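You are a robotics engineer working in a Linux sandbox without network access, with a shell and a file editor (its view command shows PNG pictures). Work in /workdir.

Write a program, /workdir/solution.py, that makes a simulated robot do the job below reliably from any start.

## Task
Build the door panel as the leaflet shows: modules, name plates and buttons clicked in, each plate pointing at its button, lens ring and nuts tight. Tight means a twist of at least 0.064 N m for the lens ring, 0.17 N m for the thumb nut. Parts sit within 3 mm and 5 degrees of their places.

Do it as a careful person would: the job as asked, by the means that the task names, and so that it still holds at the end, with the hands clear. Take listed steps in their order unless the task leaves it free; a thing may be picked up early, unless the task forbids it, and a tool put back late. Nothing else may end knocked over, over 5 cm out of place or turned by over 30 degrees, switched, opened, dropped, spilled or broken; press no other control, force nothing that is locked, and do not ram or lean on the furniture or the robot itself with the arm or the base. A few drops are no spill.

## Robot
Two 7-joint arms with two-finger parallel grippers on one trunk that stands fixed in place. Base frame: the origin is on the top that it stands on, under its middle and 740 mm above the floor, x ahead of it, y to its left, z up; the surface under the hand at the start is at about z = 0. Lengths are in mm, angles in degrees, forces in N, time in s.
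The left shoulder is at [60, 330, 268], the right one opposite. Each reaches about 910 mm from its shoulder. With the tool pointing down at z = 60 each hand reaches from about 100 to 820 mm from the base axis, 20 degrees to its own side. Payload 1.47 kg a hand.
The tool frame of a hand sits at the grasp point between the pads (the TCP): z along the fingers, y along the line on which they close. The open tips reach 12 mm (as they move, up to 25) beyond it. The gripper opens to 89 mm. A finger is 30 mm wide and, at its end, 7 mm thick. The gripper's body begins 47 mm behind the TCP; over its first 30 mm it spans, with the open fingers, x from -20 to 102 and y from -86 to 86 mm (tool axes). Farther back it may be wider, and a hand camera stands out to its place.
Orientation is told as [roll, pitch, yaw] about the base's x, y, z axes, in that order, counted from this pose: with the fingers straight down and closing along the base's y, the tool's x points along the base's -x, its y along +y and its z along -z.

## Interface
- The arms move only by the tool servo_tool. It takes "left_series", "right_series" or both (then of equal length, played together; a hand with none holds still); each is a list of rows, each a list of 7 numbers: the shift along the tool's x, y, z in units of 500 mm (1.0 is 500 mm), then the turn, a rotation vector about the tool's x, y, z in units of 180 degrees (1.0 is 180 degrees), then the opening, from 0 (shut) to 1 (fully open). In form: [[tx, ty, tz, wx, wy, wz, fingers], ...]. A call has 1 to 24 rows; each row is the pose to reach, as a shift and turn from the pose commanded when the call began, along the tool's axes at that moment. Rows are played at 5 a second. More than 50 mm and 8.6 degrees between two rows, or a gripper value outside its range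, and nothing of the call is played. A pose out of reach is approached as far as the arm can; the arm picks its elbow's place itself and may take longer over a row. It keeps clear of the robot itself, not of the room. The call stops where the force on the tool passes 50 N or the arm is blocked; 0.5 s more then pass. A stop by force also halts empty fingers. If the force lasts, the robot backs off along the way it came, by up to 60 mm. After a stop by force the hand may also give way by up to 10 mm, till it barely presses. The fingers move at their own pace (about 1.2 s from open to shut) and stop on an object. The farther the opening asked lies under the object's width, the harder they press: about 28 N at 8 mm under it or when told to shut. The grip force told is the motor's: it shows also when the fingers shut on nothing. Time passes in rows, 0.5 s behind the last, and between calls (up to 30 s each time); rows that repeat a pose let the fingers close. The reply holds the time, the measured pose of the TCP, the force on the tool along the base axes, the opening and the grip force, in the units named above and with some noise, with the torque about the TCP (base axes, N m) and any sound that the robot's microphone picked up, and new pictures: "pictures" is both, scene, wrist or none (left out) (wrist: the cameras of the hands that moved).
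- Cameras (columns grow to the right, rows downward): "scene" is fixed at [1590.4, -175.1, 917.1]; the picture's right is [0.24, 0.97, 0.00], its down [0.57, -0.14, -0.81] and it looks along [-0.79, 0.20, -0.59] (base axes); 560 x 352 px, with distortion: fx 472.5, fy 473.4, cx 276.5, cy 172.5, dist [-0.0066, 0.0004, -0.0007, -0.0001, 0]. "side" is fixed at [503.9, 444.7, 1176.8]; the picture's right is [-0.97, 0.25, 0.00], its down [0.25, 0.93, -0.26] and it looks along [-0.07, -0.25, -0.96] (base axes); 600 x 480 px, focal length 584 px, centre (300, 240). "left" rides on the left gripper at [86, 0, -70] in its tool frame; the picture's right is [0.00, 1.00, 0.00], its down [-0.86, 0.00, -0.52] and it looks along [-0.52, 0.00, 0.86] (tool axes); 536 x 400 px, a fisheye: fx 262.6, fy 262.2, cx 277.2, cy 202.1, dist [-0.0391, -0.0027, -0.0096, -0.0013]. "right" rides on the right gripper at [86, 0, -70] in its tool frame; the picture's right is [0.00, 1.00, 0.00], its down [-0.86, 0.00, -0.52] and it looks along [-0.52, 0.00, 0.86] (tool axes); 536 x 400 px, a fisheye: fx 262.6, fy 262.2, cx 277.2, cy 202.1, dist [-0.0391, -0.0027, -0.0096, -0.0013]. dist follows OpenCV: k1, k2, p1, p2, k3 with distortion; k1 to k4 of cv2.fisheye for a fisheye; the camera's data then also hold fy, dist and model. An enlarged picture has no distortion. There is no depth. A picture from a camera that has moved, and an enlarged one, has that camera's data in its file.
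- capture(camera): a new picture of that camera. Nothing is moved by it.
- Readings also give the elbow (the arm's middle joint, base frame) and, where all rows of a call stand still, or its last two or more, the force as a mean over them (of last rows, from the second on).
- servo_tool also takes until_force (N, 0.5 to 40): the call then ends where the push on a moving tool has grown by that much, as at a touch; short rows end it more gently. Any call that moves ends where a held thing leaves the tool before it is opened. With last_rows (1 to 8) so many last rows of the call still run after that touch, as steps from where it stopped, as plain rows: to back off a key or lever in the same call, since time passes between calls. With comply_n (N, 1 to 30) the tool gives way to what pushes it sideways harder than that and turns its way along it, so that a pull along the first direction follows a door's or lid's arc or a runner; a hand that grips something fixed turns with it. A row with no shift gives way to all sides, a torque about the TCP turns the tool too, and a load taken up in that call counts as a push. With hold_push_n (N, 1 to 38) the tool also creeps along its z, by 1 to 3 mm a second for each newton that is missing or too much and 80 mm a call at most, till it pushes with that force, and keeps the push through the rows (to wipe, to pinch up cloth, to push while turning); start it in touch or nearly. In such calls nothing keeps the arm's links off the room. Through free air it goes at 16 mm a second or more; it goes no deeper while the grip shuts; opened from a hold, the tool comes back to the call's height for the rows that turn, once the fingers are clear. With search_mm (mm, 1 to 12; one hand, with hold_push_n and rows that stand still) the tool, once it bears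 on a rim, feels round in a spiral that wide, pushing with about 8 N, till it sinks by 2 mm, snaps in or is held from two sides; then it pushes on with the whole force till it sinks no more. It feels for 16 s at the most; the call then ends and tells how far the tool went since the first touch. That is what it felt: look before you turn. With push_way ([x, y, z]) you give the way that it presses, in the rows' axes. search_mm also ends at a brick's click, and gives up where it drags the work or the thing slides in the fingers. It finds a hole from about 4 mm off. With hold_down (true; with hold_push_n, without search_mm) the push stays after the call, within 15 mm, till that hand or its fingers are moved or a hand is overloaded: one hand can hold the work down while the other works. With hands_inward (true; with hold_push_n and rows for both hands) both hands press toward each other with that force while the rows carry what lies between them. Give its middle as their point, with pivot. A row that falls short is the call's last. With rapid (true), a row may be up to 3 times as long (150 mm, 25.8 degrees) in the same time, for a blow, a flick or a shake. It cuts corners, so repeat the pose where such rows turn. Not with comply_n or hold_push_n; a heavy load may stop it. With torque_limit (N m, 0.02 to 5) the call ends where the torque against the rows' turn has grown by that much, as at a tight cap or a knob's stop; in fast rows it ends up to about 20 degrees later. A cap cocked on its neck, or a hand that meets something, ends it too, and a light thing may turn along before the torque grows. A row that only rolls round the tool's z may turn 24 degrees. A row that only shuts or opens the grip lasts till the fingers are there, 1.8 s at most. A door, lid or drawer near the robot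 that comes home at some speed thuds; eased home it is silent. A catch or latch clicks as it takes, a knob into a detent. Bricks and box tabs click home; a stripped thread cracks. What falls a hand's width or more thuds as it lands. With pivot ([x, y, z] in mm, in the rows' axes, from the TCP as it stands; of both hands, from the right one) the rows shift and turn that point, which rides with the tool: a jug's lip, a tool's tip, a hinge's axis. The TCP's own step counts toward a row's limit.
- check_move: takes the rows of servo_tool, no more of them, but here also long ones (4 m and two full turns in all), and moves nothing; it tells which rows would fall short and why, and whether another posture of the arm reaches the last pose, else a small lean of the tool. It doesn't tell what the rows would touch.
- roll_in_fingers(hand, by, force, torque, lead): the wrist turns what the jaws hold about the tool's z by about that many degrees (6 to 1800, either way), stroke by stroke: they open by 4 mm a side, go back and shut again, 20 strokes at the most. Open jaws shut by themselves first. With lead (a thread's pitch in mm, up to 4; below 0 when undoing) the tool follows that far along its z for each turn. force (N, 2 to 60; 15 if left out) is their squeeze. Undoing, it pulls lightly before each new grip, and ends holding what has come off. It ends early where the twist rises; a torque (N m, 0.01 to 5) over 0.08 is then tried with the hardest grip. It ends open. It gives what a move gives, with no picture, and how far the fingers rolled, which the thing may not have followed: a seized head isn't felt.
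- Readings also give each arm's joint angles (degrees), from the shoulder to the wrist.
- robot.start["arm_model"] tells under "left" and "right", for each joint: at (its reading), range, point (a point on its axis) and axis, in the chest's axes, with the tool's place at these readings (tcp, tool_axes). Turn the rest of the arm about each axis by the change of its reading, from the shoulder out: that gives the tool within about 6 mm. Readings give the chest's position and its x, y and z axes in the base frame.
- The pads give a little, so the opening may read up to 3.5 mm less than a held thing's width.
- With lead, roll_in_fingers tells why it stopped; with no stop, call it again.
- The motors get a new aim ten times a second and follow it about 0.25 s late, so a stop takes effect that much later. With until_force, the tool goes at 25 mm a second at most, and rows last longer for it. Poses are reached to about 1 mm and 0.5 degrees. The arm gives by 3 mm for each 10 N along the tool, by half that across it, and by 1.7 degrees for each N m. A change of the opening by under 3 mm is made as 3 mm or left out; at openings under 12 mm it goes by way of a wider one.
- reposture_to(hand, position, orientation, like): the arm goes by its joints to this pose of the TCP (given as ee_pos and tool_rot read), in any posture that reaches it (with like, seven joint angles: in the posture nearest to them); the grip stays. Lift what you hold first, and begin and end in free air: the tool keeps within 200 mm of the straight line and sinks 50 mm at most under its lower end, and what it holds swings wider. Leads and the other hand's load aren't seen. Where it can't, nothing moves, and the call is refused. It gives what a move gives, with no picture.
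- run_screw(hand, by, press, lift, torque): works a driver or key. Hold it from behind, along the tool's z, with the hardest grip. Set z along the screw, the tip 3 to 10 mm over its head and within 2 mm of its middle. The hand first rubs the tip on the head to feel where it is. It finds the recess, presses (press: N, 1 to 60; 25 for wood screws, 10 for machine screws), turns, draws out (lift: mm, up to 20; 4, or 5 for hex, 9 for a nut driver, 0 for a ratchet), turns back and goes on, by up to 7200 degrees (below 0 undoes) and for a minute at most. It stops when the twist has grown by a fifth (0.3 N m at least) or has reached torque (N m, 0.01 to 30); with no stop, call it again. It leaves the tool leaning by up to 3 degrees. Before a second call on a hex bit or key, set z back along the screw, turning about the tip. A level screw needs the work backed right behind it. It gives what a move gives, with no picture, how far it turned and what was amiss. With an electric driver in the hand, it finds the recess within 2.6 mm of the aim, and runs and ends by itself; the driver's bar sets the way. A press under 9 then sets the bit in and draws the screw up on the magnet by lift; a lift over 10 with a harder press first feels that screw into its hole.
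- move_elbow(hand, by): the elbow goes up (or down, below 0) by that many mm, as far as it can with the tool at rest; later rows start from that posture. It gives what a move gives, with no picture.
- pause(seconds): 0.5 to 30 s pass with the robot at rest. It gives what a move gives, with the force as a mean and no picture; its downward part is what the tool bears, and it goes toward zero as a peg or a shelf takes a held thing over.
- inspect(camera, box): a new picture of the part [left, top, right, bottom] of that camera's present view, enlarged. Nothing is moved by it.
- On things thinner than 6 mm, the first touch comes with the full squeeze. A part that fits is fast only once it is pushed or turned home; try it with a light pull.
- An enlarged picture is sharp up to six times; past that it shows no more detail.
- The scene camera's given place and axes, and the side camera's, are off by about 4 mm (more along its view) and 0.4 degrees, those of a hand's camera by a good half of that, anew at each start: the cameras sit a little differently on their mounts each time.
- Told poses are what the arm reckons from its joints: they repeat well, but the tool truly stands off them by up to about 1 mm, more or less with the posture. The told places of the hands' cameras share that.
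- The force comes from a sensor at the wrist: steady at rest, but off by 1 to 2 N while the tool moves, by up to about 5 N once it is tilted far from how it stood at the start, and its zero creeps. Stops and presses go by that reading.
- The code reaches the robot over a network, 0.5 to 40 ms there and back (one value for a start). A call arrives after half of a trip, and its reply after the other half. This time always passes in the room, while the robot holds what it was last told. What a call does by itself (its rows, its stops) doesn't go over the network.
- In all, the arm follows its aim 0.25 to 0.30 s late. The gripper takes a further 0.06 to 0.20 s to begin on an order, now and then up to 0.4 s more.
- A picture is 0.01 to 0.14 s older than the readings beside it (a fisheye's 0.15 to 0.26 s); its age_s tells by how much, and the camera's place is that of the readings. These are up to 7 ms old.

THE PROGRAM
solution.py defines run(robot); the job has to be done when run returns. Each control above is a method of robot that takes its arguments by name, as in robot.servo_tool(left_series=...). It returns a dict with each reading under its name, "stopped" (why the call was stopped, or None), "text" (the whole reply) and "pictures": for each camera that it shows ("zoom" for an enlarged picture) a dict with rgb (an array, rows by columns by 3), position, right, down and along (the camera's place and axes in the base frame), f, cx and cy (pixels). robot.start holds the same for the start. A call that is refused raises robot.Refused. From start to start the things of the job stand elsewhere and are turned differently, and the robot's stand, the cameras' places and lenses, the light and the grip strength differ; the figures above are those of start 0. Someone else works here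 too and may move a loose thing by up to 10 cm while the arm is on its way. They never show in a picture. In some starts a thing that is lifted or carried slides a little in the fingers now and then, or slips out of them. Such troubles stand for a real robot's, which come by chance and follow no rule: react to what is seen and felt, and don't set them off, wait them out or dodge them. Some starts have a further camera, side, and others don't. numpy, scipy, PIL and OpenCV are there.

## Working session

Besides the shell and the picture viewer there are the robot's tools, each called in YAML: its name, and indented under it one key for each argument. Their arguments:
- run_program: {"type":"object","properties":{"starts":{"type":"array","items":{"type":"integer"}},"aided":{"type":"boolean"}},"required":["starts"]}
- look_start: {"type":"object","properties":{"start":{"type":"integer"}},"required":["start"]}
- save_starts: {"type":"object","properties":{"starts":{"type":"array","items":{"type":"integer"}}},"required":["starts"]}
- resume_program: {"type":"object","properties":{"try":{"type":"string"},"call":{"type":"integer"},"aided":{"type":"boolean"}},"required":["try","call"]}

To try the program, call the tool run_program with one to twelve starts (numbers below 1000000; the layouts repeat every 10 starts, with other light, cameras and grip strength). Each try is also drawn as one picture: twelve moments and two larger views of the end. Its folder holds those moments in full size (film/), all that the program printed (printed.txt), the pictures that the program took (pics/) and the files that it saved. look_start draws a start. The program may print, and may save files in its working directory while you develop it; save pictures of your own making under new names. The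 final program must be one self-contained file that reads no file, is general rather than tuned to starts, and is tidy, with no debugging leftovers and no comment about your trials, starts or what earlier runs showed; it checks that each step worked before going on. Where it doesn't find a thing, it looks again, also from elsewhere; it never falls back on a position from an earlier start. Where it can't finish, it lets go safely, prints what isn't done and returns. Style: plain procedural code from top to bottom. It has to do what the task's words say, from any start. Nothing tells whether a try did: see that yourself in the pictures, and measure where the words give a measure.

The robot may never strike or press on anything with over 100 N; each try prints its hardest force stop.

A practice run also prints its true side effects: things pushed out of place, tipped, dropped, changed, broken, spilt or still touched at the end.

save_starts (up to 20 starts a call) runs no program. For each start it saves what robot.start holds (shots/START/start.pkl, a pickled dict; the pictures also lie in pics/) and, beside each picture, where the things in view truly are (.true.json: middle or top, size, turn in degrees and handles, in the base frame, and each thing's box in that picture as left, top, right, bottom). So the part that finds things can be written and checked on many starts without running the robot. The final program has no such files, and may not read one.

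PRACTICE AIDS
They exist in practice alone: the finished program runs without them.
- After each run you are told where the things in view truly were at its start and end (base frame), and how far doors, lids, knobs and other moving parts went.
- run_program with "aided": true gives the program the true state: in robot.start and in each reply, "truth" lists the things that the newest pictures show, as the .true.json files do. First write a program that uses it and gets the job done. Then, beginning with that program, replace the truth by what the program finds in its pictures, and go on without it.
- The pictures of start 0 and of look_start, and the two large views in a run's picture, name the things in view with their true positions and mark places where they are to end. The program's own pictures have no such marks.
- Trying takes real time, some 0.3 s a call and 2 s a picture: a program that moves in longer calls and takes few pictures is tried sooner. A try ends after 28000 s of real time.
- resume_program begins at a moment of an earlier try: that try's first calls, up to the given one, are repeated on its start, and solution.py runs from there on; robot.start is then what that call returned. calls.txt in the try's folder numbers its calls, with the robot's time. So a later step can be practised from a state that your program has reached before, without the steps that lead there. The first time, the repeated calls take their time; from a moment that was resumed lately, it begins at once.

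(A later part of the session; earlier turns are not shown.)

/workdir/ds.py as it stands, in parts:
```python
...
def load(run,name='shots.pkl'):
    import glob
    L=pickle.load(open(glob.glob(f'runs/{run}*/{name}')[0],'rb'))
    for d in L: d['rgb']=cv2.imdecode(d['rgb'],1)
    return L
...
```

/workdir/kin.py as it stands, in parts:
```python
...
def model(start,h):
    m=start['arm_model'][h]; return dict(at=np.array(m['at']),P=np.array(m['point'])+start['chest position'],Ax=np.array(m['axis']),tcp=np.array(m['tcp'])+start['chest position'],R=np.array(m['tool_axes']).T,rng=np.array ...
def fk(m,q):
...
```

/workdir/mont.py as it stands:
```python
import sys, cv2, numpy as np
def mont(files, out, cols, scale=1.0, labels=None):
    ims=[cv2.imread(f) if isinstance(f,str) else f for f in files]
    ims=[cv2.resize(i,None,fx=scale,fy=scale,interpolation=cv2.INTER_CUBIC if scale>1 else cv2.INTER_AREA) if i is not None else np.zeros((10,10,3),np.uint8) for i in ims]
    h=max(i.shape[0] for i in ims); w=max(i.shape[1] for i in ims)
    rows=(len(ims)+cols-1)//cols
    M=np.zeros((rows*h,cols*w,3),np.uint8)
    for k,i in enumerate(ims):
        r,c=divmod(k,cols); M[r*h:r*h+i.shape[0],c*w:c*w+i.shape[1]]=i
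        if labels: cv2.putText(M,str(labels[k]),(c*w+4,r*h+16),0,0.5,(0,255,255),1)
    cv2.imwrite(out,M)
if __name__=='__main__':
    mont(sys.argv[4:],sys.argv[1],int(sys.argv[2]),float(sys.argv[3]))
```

```bash
cd /workdir
mkdir -p src && cat > src/a_base.py <<'E'
"""Builds the door panel: modules, lens ring, name plates, buttons, rails, end blocks, thumb nuts.

The hand cameras find every part by fitting its edges in several pictures. Each part is then
taken by the hand that reaches it, measured again between the fingers, set in, pressed or screwed
home, and checked. Lengths are in mm, angles in degrees, poses are 4 x 4 matrices.
"""
import cv2
import numpy as np
from scipy import ndimage
from scipy.spatial.transform import Rotation


# ---------------------------------------------------------------- geometry

def vec(*values):
    return np.array(values, float)


def unit(v):
    return v / np.maximum(np.linalg.norm(v, axis=-1, keepdims=True), 1e-9)


def wrap(angle):
    return (angle + 180) % 360 - 180


def heading(v):
    return np.degrees(np.arctan2(v[..., 1], v[..., 0]))


def angle_between(a, b):
    return np.degrees(np.arccos(np.clip(np.sum(unit(a) * unit(b), -1), -1, 1)))


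def pose(shift=(0, 0, 0), turn=(0, 0, 0)):
    """The pose with this origin and this rotation vector."""
    T = np.eye(4)
    T[:3, :3] = Rotation.from_rotvec(np.radians(turn)).as_matrix()
    T[:3, 3] = shift
    return T


def spin(angle):
    return pose(turn=(0, 0, angle))


def lifted(T, height):
    return pose((0, 0, height)) @ T


def inverse(T):
    return np.linalg.inv(T)


def apply(T, points):
    return np.asarray(points, float) @ T[:3, :3].T + T[:3, 3]


def turn_of(T):
    return Rotation.from_matrix(T[:3, :3]).as_rotvec(degrees=True)


def turn_onto(a, b):
    """The shortest rotation vector that brings direction a onto b."""
    return unit(np.cross(a, b)) * angle_between(a, b)


def turned_about(T, point, turn):
    return pose(point, turn) @ pose(-np.asarray(point)) @ T


UP = vec(0, 0, 1)
MAT = 8.0
E
cat > src/b_models.py <<'E'


# ---------------------------------------------------------------- shapes of the parts
# An edge sample is a row: point, tangent, the normals of the two faces that meet there, polarity
# (1: brighter on the left, -1: darker, 0: unknown), whether it shows only as a contour, and weight.

def edge(a, b, normal, other, polarity=0, contour=0, weight=1.0, step=2.5):
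    a, b = np.asarray(a, float), np.asarray(b, float)
    count = max(1, round(np.linalg.norm(b - a) / step))
    return [[*(a + (b - a) * (k + 0.5) / count), *unit(b - a), *normal, *other, polarity, contour, weight]
            for k in range(count)]


def circle(x, y, z, radius, polarity=0, wall=0, facing=1, weight=1.0):
    """A level circle. wall is 1 on the rim of a cylinder and 0 for a mark or a hole."""
    rows = []
    for a in np.linspace(0, 2 * np.pi, max(12, round(2.8 * radius)), endpoint=False):
        out = vec(np.cos(a), np.sin(a), 0)
        rows.append([*(vec(x, y, z) + radius * out), *np.cross(UP, out), *(facing * UP),
                     *(out if wall else facing * UP), polarity, 0, weight])
    return rows


def rectangle(x0, x1, y0, y1):
    return [(x0, y0), (x1, y0), (x1, y1), (x0, y1)]


def outline(corners, z, polarity=0, weight=1.0, step=2.5):
    return [row for a, b in zip(corners, corners[1:] + corners[:1])
            for row in edge((*a, z), (*b, z), UP, UP, polarity, 0, weight, step)]


def solid(corners, z0, z1):
    """A convex prism as its planes (normal, offset) and its corner points."""
    a = np.array([(*c, 0) for c in corners], float)
    normals = unit(np.cross(np.roll(a, -1, 0) - a, UP))
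    planes = np.r_[np.c_[normals, np.sum(normals * a, 1)], [[0, 0, 1, z1], [0, 0, -1, -z0]]]
    return dict(planes=planes, corners=np.r_[a + z0 * UP, a + z1 * UP])


def prism(corners, z0, z1, bevel=0.0, step=2.5):
    body = solid(corners, z0, z1)
    rows, count, inset = [], len(corners), bevel / 2
    for k in range(count):
        a, b = vec(*corners[k], 0), vec(*corners[(k + 1) % count], 0)
        normal, before = body["planes"][k, :3], body["planes"][(k - 1) % count, :3]
        for z, face in ((z1 - inset, UP), (z0 + inset, -UP)):
            shift = z * UP - inset * normal
            rows += edge(a + shift, b + shift, face, normal, step=step)
        a = a - inset * (normal + before)
        rows += edge(a + z0 * UP, a + z1 * UP, normal, before, step=step)
    return rows, [body]


def cylinder(x, y, radius, z0, z1):
    rows = circle(x, y, z1, radius, wall=1) + circle(x, y, z0, radius, wall=1, facing=-1)
    angles = np.linspace(0, 2 * np.pi, 37)
    outs = np.c_[np.cos(angles), np.sin(angles), 0 * angles]
    for a, b in zip(outs, outs[1:]):
        foot = vec(x, y, 0) + radius * unit(a + b)
        rows += edge(foot + z0 * UP, foot + z1 * UP, a, b, contour=1)
    return rows, [solid([(x + radius * o[0], y + radius * o[1]) for o in outs[:-1:3]], z0, z1)]


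def depth_in(solids, points):
    """How deep each point lies in the solids; negative outside."""
    return np.max([np.min(s["planes"][:, 3] - points @ s["planes"][:, :3].T, -1) for s in solids], 0)


def shape(bodies, marks=()):
    solids = [s for _, group in bodies for s in group]
    edges = np.array([row for rows, _ in bodies for row in rows] + list(marks))
    corners = np.concatenate([s["corners"] for s in solids])
    low, high = corners.min(0), corners.max(0)
    return dict(edges=edges, solids=solids, corners=corners, middle=(low + high) / 2, size=high - low)


def module_shape(length, bodies, marks):
    return shape([prism(rectangle(-length / 2, length / 2, -27, 27), 0, 30, 0.8)] + bodies, marks)


PANEL_TOP = 30.0
BAYS = {"camera": -101.0, "speaker": -49.0, "reader": -5.0}
ROWS = {"white": 38.0, "yellow": 72.0, "green": 106.0}
PLATE_Y, BUTTON_Y, PIN_X, PIN_Y, STUD_X = -11.0, 17.0, 90.0, 35.0, 144.0

SHAPES = {
    "camera": module_shape(52, [cylinder(0, 0, 9.5, 30, 35.2)], circle(0, 0, 36, 5.9, -1, weight=2) + [
        row for x in (-19, 19) for y in (-20, 20) for row in circle(x, y, 30.1, 2, 1)]),
    "speaker": module_shape(44, [], [
        row for x in range(-15, 16, 5) for row in outline(rectangle(x - 1.1, x + 1.1, -19, 19), 30, -1, step=5)]),
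    "reader": module_shape(36, [], [
        row for r in (4, 8, 12) for row in circle(0, 0, 30, r, -1) + circle(0, 0, 30, r + 1.1, 1)]),
    "ring": shape([cylinder(0, 0, 14.2, 0, 11)],
                  circle(0, 0, 11, 10.3, weight=1.5) + circle(0, 0, 0, 10.3, facing=-1, weight=1.5)),
    "plate": shape([prism(rectangle(-9, 9, -15, 15), 0, 6, 0.6),
                    prism([(-9, -15), (9, -15), (9, 8), (0, 15), (-9, 8)], 6, 15)]),
    "button": shape([cylinder(0, 0, 8, 0.5, 15)], circle(0, 0, 16, 5.0) + circle(0, 0, 16, 5.9)
                    + circle(0, 0, 16, 7.0, weight=0.5)),
    "rail": shape([prism(rectangle(-127, 127, -7, 7), 0, 8, 0.3, step=5),
                   prism(rectangle(-117, 117, 4, 7), 8, 30, 0.3, step=5)],
                  [row for x in (-PIN_X, PIN_X) for row in circle(x, 0, 8, 3.3, -1, weight=3)
                   + circle(x, 0, 0, 3.3, 1, facing=-1, weight=3)]),
    "block": shape([prism(rectangle(-16, 16, -42, 42), 0, 20, 0.3),
                    prism(rectangle(-25.3, -16, 29, 42), 8.2, 20, 0.3),
                    prism(rectangle(-25.3, -16, -42, -29), 8.2, 20, 0.3)],
                   circle(0, 0, 20, 3.7, -1, weight=2) + circle(0, 0, 0, 3.7, 1, facing=-1, weight=2)),
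    "nut": shape([cylinder(0, 0, 11.3, 4, 14.3), cylinder(0, 0, 7, 0, 4)], circle(0, 0, 0, 3.2, 1, facing=-1)),
    "panel": shape([prism(rectangle(-160, 160, -42, 42), 0, PANEL_TOP, 0.7, step=4)],
                   outline(rectangle(-128.2, 128.2, -28.2, 28.2), PANEL_TOP, -1, step=4)
                   + [row for x in ROWS.values() for row in circle(x, BUTTON_Y, 36, 8.4, -1, weight=2)
                      + circle(x, BUTTON_Y, 36, 10.2, 1, weight=2)]
                   + [row for x in (-PIN_X, PIN_X) for y in (-PIN_Y, PIN_Y) for row in circle(x, y, 37, 1.4, 1)]
                   + [row for x in (-STUD_X, STUD_X) for row in cylinder(x, 0, 3, 32, 58)[0] if row[13]]),
}
E
cat > src/c_fit.py <<'E'


# ---------------------------------------------------------------- fitting shapes to pictures
# A view is an enlarged hand picture with its lens data, gradients, the tool's pose and the
# hand's name. MOUNT holds each camera's pose on its tool.

MOUNT = {}


def camera_pose(picture):
    T = np.eye(4)
    T[:3] = np.array([picture[k] for k in ("right", "down", "along", "position")], float).T
    T[:3, :3] = Rotation.from_matrix(T[:3, :3]).as_matrix()
    return T


def make_view(picture, hand, tool, gap):
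    rgb = picture["rgb"].astype(np.float32)
    red, green, blue = rgb[..., 0], rgb[..., 1], rgb[..., 2]
    colour = cv2.GaussianBlur(np.dstack([(red + green + blue) / 3, 0.6 * (red - green),
                                         0.3 * (red + green) - 0.6 * blue]), (0, 0), 1.1)
    gx, gy = (cv2.Sobel(colour, cv2.CV_32F, *d, ksize=3) / 8 for d in ((1, 0), (0, 1)))
    grain = np.percentile(np.sqrt(np.sum(gx ** 2 + gy ** 2, 2))[::4, ::4], 25)
    return dict(rgb=picture["rgb"], colour=colour, gx=gx, gy=gy, grain=grain, hand=hand, tool=tool, gap=gap,
                f=picture["f"], centre=vec(picture["cx"], picture["cy"]))


def eye(view):
    return view["tool"] @ MOUNT[view["hand"]]


def project(view, points):
    local = apply(inverse(eye(view)), points)
    return view["centre"] + view["f"] * local[..., :2] / np.maximum(local[..., 2:], 1)


def in_picture(view, pixels, margin=3):
    return np.all((pixels > margin) & (pixels < np.array(view["rgb"].shape[1::-1]) - 1 - margin), -1)


def sample(image, pixels):
    flat = pixels.reshape(len(pixels), -1, 2).astype(np.float32)
    values = cv2.remap(image, flat, None, cv2.INTER_LINEAR, borderMode=cv2.BORDER_REPLICATE)
    return values.reshape(*pixels.shape[:-1], *image.shape[2:])


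def hidden(solids, points, origin, shrink):
    """Whether the solids, shrunk a little, lie between the points and the origin."""
    result = np.zeros(len(points), bool)
    for s in solids:
        normals = s["planes"][:, :3]
        room = s["planes"][:, 3] - shrink - points @ normals.T
        rate = (origin - points) @ normals.T + 1e-9
        enter = np.max(np.where(rate < 0, room / rate, 0), 1)
        leave = np.min(np.where(rate > 0, room / rate, 1), 1)
        result |= np.maximum(enter, 0) < leave
    return result


def tip_reach(gap):
    """How far the finger tips reach beyond the TCP."""
    return np.interp(gap, (0, 15, 30, 50, 70, 89), (24.7, 25.6, 25.3, 23.3, 18.9, 12.6))


def finger_solids(gap):
    tip, inner = tip_reach(gap), gap / 2
    return [solid(rectangle(-15.5, 15.5, *sorted((side * (inner + a), side * (inner + b)))), tip - back, tip - front)
            for side in (-1, 1) for a, b, front, back in ((0, 8, 0, 30), (0, 15, 30, 50), (4, 45, 45, 90))]


def seen(view, points, others=()):
    """Whether points are in the picture and not behind the fingers or other things."""
    origin = eye(view)[:3, 3]
    visible = in_picture(view, project(view, points))
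    for solids, T, shrink in [(finger_solids(view["gap"]), view["tool"], 0.3)] + [(*o, 0.3) for o in others]:
        back = inverse(T)
        visible[visible] &= ~hidden(solids, apply(back, points[visible]), apply(back, origin), shrink)
    return visible


def visible_edges(form, T, view, others=()):
    edges = form["edges"]
    origin = apply(inverse(T), eye(view)[:3, 3])
    sight = unit(origin - edges[:, :3])
    first, second = np.sum(sight * edges[:, 6:9], 1), np.sum(sight * edges[:, 9:12], 1)
    edges = edges[np.where(edges[:, 13] > 0, first * second < 0, np.maximum(first, second) > 0.1)]
    edges = edges[seen(view, apply(T, edges[:, :3]), others)]
    return edges[~hidden(form["solids"], edges[:, :3], origin, 0.5)]


def edge_profiles(edges, T, view, reach):
    """The strength (0 to 1) of the picture's edges across each edge sample, within reach mm."""
    points = apply(T, edges[:, :3])
    pixels = project(view, points)
    along = unit(project(view, points + 0.1 * edges[:, 3:6] @ T[:3, :3].T) - pixels)
    left = np.c_[along[:, 1], -along[:, 0]]
    scale = view["f"] / np.linalg.norm(points.mean(0) - eye(view)[:3, 3])
    span = max(reach * scale, 1.2)
    offsets = np.linspace(-1, 1, 2 * int(np.clip(1.5 * span, 4, 20)) + 1) * 1.5 * span
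    grid = pixels[:, None] + offsets[:, None] * left[:, None]
    slide = 0.6 * scale * along[:, None]
    gx, gy = (sum(sample(view[g], grid + k * slide) for k in (-1, 0, 1)) / 3 for g in ("gx", "gy"))
    across = gx * left[:, None, :1] + gy * left[:, None, 1:]
    skew = gx * along[:, None, :1] + gy * along[:, None, 1:]
    strength = np.maximum(np.linalg.norm(across, axis=2) - 1.5 * np.linalg.norm(skew, axis=2) - view["grain"], 0)
    strength[edges[:, 12:13] * across[..., 0] < 0] = 0
    return points, left, offsets, span, strength


def nearest_edges(edges, T, view, reach):
    """For each edge sample, the offset in pixels to the likeliest edge and the trust in it."""
    points, left, offsets, span, strength = edge_profiles(edges, T, view, reach)
    before, here, after = strength[:, :-2], strength[:, 1:-1], strength[:, 2:]
    trust = here / (here + 1 + 1.5 * view["grain"]) * ((here >= before) & (here > after))
    merit = trust * np.exp(-0.5 * (offsets[1:-1] / span) ** 2)
    row, best = np.arange(len(edges)), np.argmax(merit, 1)
    a, b, c = before[row, best], here[row, best], after[row, best]
    offset = offsets[1:-1][best] + (offsets[1] - offsets[0]) * 0.5 * (c - a) / np.maximum(2 * b - a - c, 1e-6)
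    return points, left, offset, span, trust[row, best]


def edge_score(form, T, views, others=(), tolerance=0.6):
    """The share (0 to 1) of the shape's visible edges that the views show in this pose."""
    found = total = 0.0
    for view in views:
        edges = visible_edges(form, T, view, others)
        if len(edges):
            _, _, offset, span, trust = nearest_edges(edges, T, view, tolerance)
            found += np.sum(edges[:, 14] * trust * np.exp(-0.5 * np.minimum(offset / span, 5) ** 2))
            total += np.sum(edges[:, 14])
    return found / (total + 8)


def fit(form, start, views, slack, reaches, others=(), mount_of=None):
    """Moves a shape from its start pose until its edges lie on those in the views.

    slack is the likely error of the start: three shifts of the shape's middle and three turns,
    along the shape's own axes. reaches are the distances searched, round by round. With mount_of,
    that hand's camera mount is fitted too.
    """
    T = start.copy()
    centre = pose(form["middle"])
    stiffness = 1 / np.r_[slack[:3], np.radians(slack[3:]), 2, 2, 2, np.radians([0.4] * 3)] ** 2
    mount_start = MOUNT[mount_of].copy() if mount_of else None
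    for reach in reaches:
        blocks, errors, weights = [], [], []
        for view in views:
            edges = visible_edges(form, T, view, others)
            if len(edges) < 4:
                continue
            points, left, offset, span, trust = nearest_edges(edges, T, view, reach)
            E = eye(view)
            local = apply(inverse(E), points)
            pull = np.c_[left, -np.sum(left * local[:, :2], 1) / local[:, 2]]
            own = pull @ E[:3, :3].T @ T[:3, :3]
            block = np.c_[own, np.cross(edges[:, :3] - form["middle"], own), -pull, -np.cross(local, pull)]
            blocks.append(block * np.repeat((1, view["hand"] == mount_of), 6))
            errors.append(offset * local[:, 2] / view["f"])
            weights.append(trust * edges[:, 14])
        if not blocks:
            break
        J, error, weight = np.concatenate(blocks), np.concatenate(errors), np.concatenate(weights)
        drifts = [inverse(start @ centre) @ T @ centre, inverse(mount_start) @ MOUNT[mount_of] if mount_of else pose()]
        drift = np.concatenate([np.r_[d[:3, 3], np.radians(turn_of(d))] for d in drifts])
        step = np.zeros(12)
        for width in (reach, reach / 2, reach / 3, reach / 3):
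            w = weight / (1 + ((error - J @ step) / width) ** 2) ** 2 / (0.6 + reach) ** 2
            step = np.linalg.solve(J.T @ (J * w[:, None]) + np.diag(stiffness), J.T @ (w * error) - stiffness * drift)
        T = T @ centre @ pose(step[:3], np.degrees(step[3:6])) @ inverse(centre)
        if mount_of:
            MOUNT[mount_of] = MOUNT[mount_of] @ pose(step[6:9], np.degrees(step[9:]))
    return T
E
cat > dev.py <<'E'
import glob,pickle,cv2,numpy as np
from mont import mont
def lib(*names):
    g={'__name__':'sol'}
    for f in sorted(glob.glob('src/*.py')):
        if not names or f[4] in names: exec(compile(open(f).read(),f,'exec'),g)
    return type('L',(),{k:(staticmethod(v) if callable(v) else v) for k,v in g.items() if not k.startswith('__')}),g
def old_views(L,run):
    from ds import load
    V=[]
    for d in load(run):
        T=np.eye(4); T[:3,3],T[:3,:3]=d['pose']
        v=L.make_view(d,d['hand'],T,d['gap']); v['tag']=d['tag']; v['m0']=L.inverse(T)@L.camera_pose(d); V.append(v)
    for h in('left','right'):
        M=[v['m0'] for v in V if v['hand']==h]
        if M:
            T=np.mean(M,0); T[:3,:3]=L.Rotation.from_matrix(T[:3,:3]).as_matrix(); L.MOUNT[h]=T
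    return V
def draw(L,view,items,s=1.0,gamma=0.75,crop=None):
    im=(255*(view['rgb'][:,:,::-1]/255.)**gamma).astype(np.uint8); im=cv2.resize(im,None,fx=s,fy=s,interpolation=cv2.INTER_CUBIC)
    allp=[]
    for form,T in items:
        e=L.visible_edges(form,T,view)
        if not len(e): continue
        for u in (L.project(view,L.apply(T,e[:,:3]))+.5)*s-.5: cv2.circle(im,(int(u[0]*16),int(u[1]*16)),16,(0,0,255),-1,cv2.LINE_AA,4); allp.append(u)
    if crop and allp:
        c=(np.min(allp,0)+np.max(allp,0))/2; im=cv2.getRectSubPix(im,(crop,crop),tuple(map(float,c)))
    return im
def show(L,T): return f"{T[:3,3].round(2)} yaw {L.heading(T[:3,0]):.2f} tilt {L.angle_between(T[:3,2],L.UP):.2f}"
E
cat > t1.py <<'E'
from dev import *; import time
L,g=lib('a','b','c'); V=old_views(L,'007')
print(L.MOUNT['right'].round(4)); m0=L.MOUNT['right'].copy()
P=L.SHAPES['panel']; t=time.time()
T=L.fit(P,L.pose((426,1,8),(0,0,135.5)),V[:20],(5,5,.1,.05,.05,2),(4,3,2,1.5,1,.7,.5,.5),mount_of='right'); print(time.time()-t)
print(show(L,T),L.edge_score(P,T,V[:20])); D=m0@L.inverse(L.MOUNT['right']); print(L.MOUNT['right'][:3,3]-m0[:3,3],L.turn_of(D))
for v in V[:20]:
    T1=L.fit(P,T,[v],(1,1,1,.02,.02,.3),(1.5,1,.7,.5,.5)); u=L.apply(L.inverse(T),v['tool'][:3,3])*[1,0,0]+[0,0,30]
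    print((L.apply(T1,u)-L.apply(T,u)).round(2),round(L.edge_score(P,T1,[v]),2),end='; ')
ims=[draw(L,V[i],[(P,T)],0.9) for i in(0,2,6,11)]
print()
for k,i,p,yaw in(('camera',20,(580,-191,8),135),('reader',23,(641,-120,8),-149),('ring',26,(701,-214,8),0),('speaker',29,(500,-300,0),2),('rail',32,(494,70,8),135),('block',38,(288,306,8),135),('nut',41,(228,313,8),0),('button',44,(290,167,8),0),('plate',47,(237,131,8),135)):
    vs=V[i:i+(6 if k=='rail' else 3)]; F=L.SHAPES[k]; t=time.time()
    T=L.fit(F,L.pose(p,(0,0,yaw)),vs,(5,5,3,5,5,5),(4,3,2,1.5,1,.7,.5,.5)); print(k,show(L,T),round(L.edge_score(F,T,vs),2),round(time.time()-t,2))
    if k!='speaker': ims.append(draw(L,vs[1],[(F,T)],0.9))
mont(ims,'v/a.png',4)
E
python3 t1.py
```

```text
[[-1.00000e-04 -8.56100e-01 -5.16900e-01  8.55383e+01]
 [ 1.00000e+00 -3.00000e-04  3.00000e-04  1.70300e-01]
 [-4.00000e-04 -5.16900e-01  8.56100e-01 -7.02574e+01]
 [ 0.00000e+00  0.00000e+00  0.00000e+00  1.00000e+00]]
0.3531930446624756
[424.92  -0.55   8.02] yaw 134.88 tilt 0.01 0.7360833742770861
[-1.56841275  0.69527464 -0.03235623] [-0.02194297  0.07989436  0.13301961]
[ 0.21 -0.21  0.29] 0.63; [ 0.45  0.37 -0.16] 0.63; [-0.03  0.1   0.29] 0.8; [-0.24  0.14  0.05] 0.77; [-0.02  0.08  0.28] 0.65; [0.1  0.14 0.22] 0.77; [ 0.2  -0.18  0.17] 0.81; [-0.22  0.04 -0.01] 0.75; [-0.01  0.03  0.2 ] 0.63; [ 0.17 -0.61  0.18] 0.74; [ 0.29 -0.41  0.16] 0.82; [0.04 0.14 0.09] 0.79; [-0.4   0.07  0.46] 0.64; [0.13 0.18 0.17] 0.7; [ 0.1  -0.34 -0.01] 0.77; [-0.19 -0.2  -0.23] 0.73; [-0.11  0.28  0.22] 0.66; [0.15 0.23 0.26] 0.72; [0.12 0.09 0.04] 0.8; [-0.01  0.08 -0.22] 0.78; 
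camera [ 580.25 -191.63    7.6 ] yaw 134.95 tilt 0.54 0.82 0.06
reader [ 642.07 -120.32    7.88] yaw -148.96 tilt 0.77 0.84 0.06
ring [ 700.75 -215.27    8.22] yaw -0.02 tilt 0.87 0.8 0.04
speaker [ 5.0036e+02 -3.0039e+02 -8.0000e-02] yaw 1.53 tilt 0.49 0.76 0.06
rail [495.46  69.83   9.63] yaw 134.96 tilt 0.47 0.7 0.07
block [288.55 305.86   7.19] yaw 134.87 tilt 0.13 0.66 0.05
nut [229.46 312.92   7.63] yaw -0.01 tilt 0.44 0.65 0.03
button [290.69 166.59   8.26] yaw -0.08 tilt 0.67 0.74 0.04
plate [237.65 130.54   7.95] yaw 134.80 tilt 0.33 0.73 0.04
```

View /workdir/v/a.png

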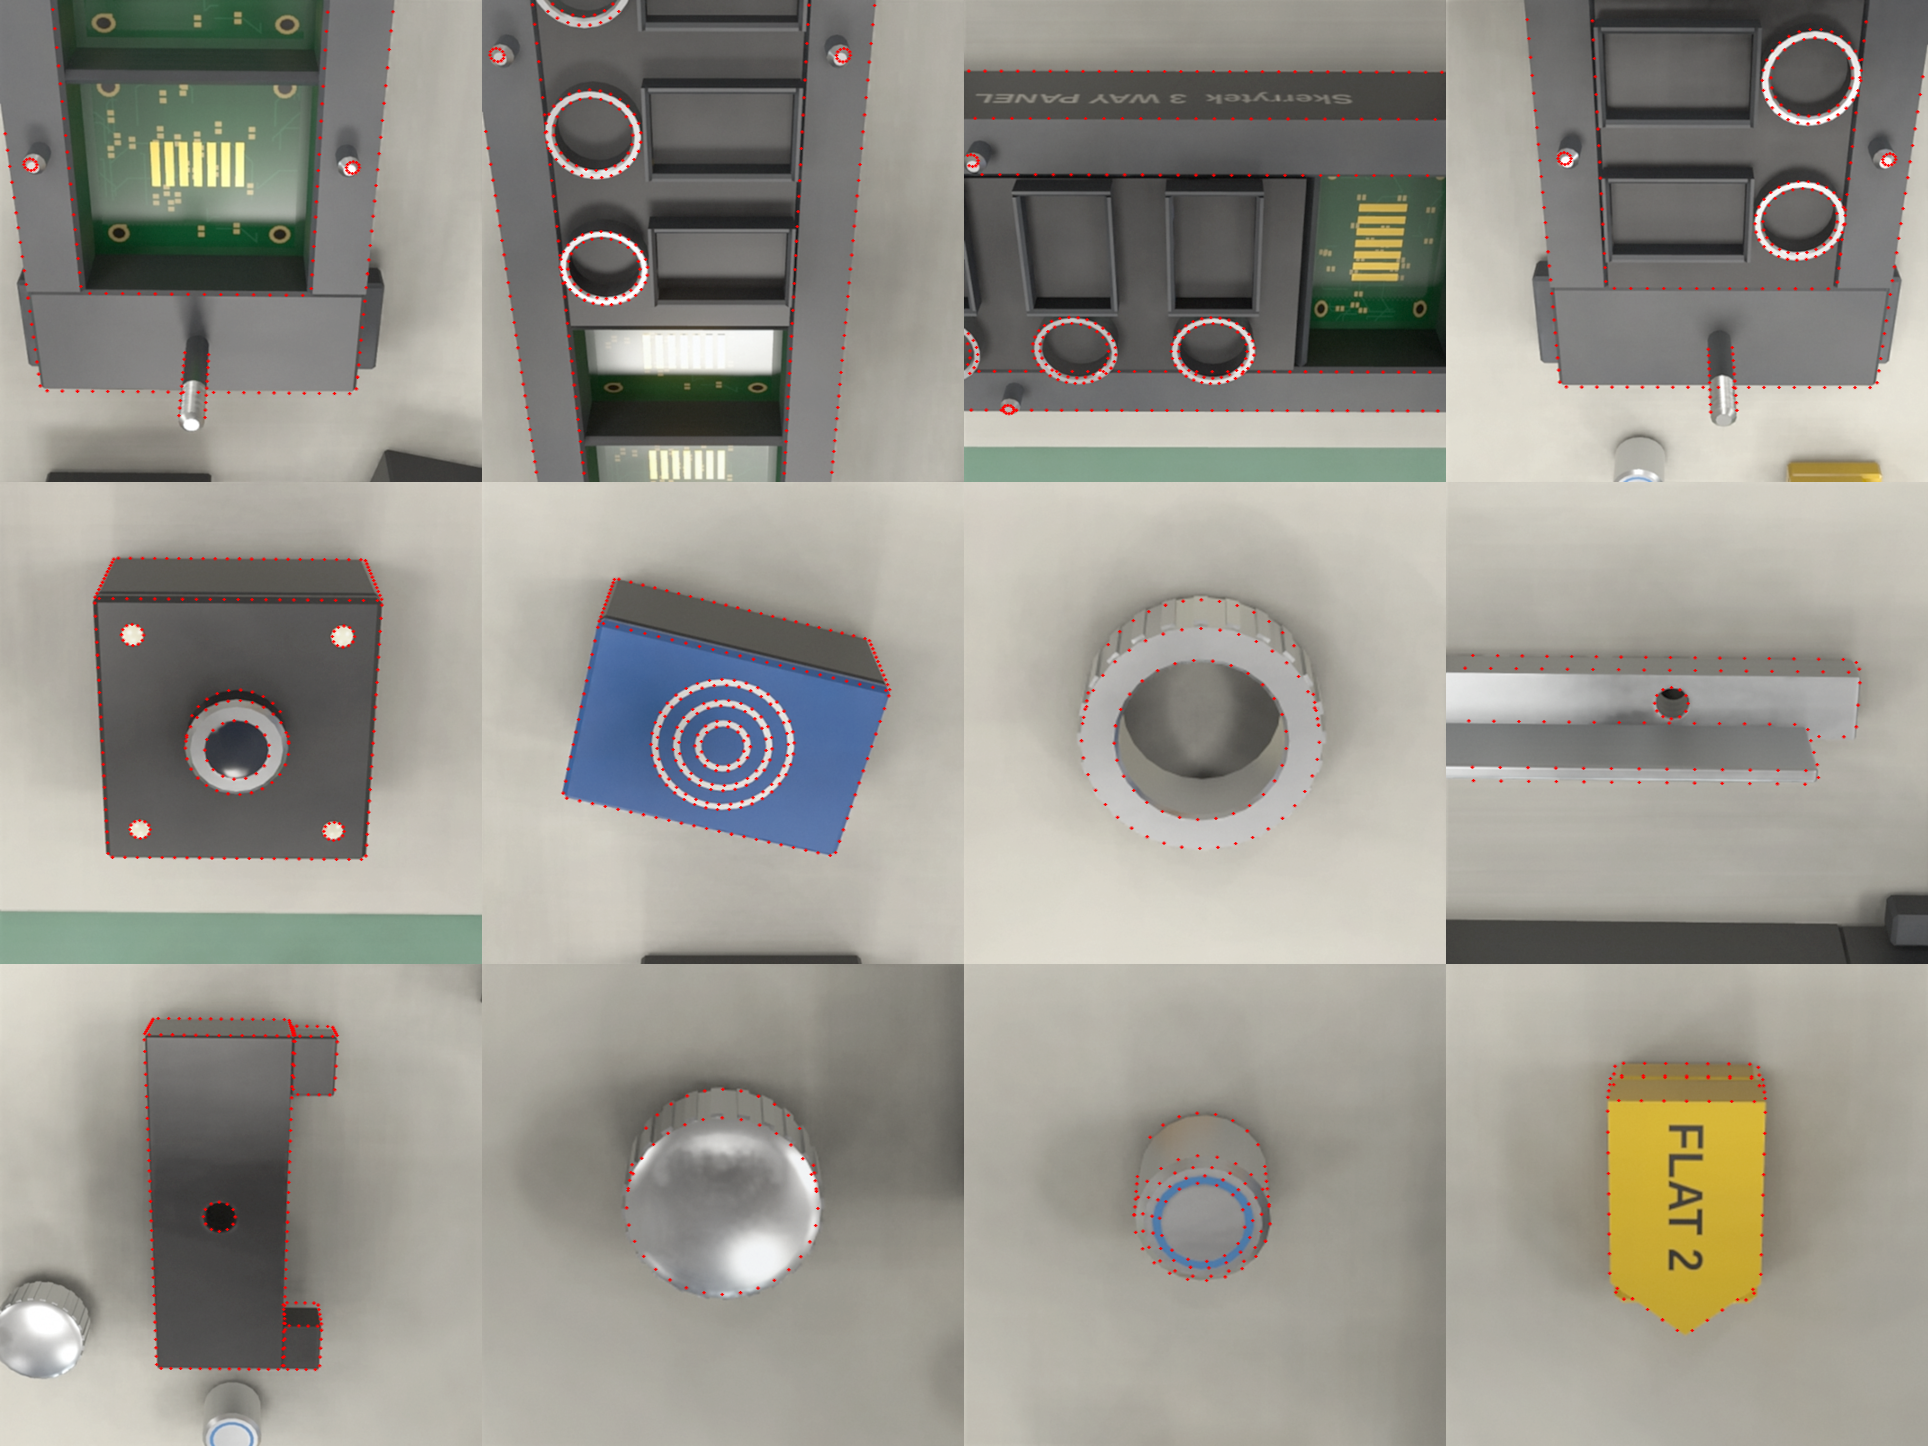

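```bash
cd /workdir && ls && wc -l src/* *.py
```

```text
ba0.py
cal7.npy
dev.py
ds.py
e1.py
e2.py
e3.py
e4.py
e5.py
e6.py
kin.py
layouts.json
mk.sh
mont.py
o2.py
ortho.py
pics
runs
shots
solution.py
src
start0
t1.py
tri.py
truth.py
v
xlib.py
   73 src/a_base.py
  115 src/b_models.py
  172 src/c_fit.py
   38 ba0.py
   29 dev.py
    7 ds.py
   13 e1.py
   18 e2.py
   10 e3.py
   24 e4.py
   25 e5.py
   14 e6.py
   34 kin.py
   13 mont.py
    7 o2.py
   18 ortho.py
  108 solution.py
   16 t1.py
   15 tri.py
   13 truth.py
   94 xlib.py
  856 total
```

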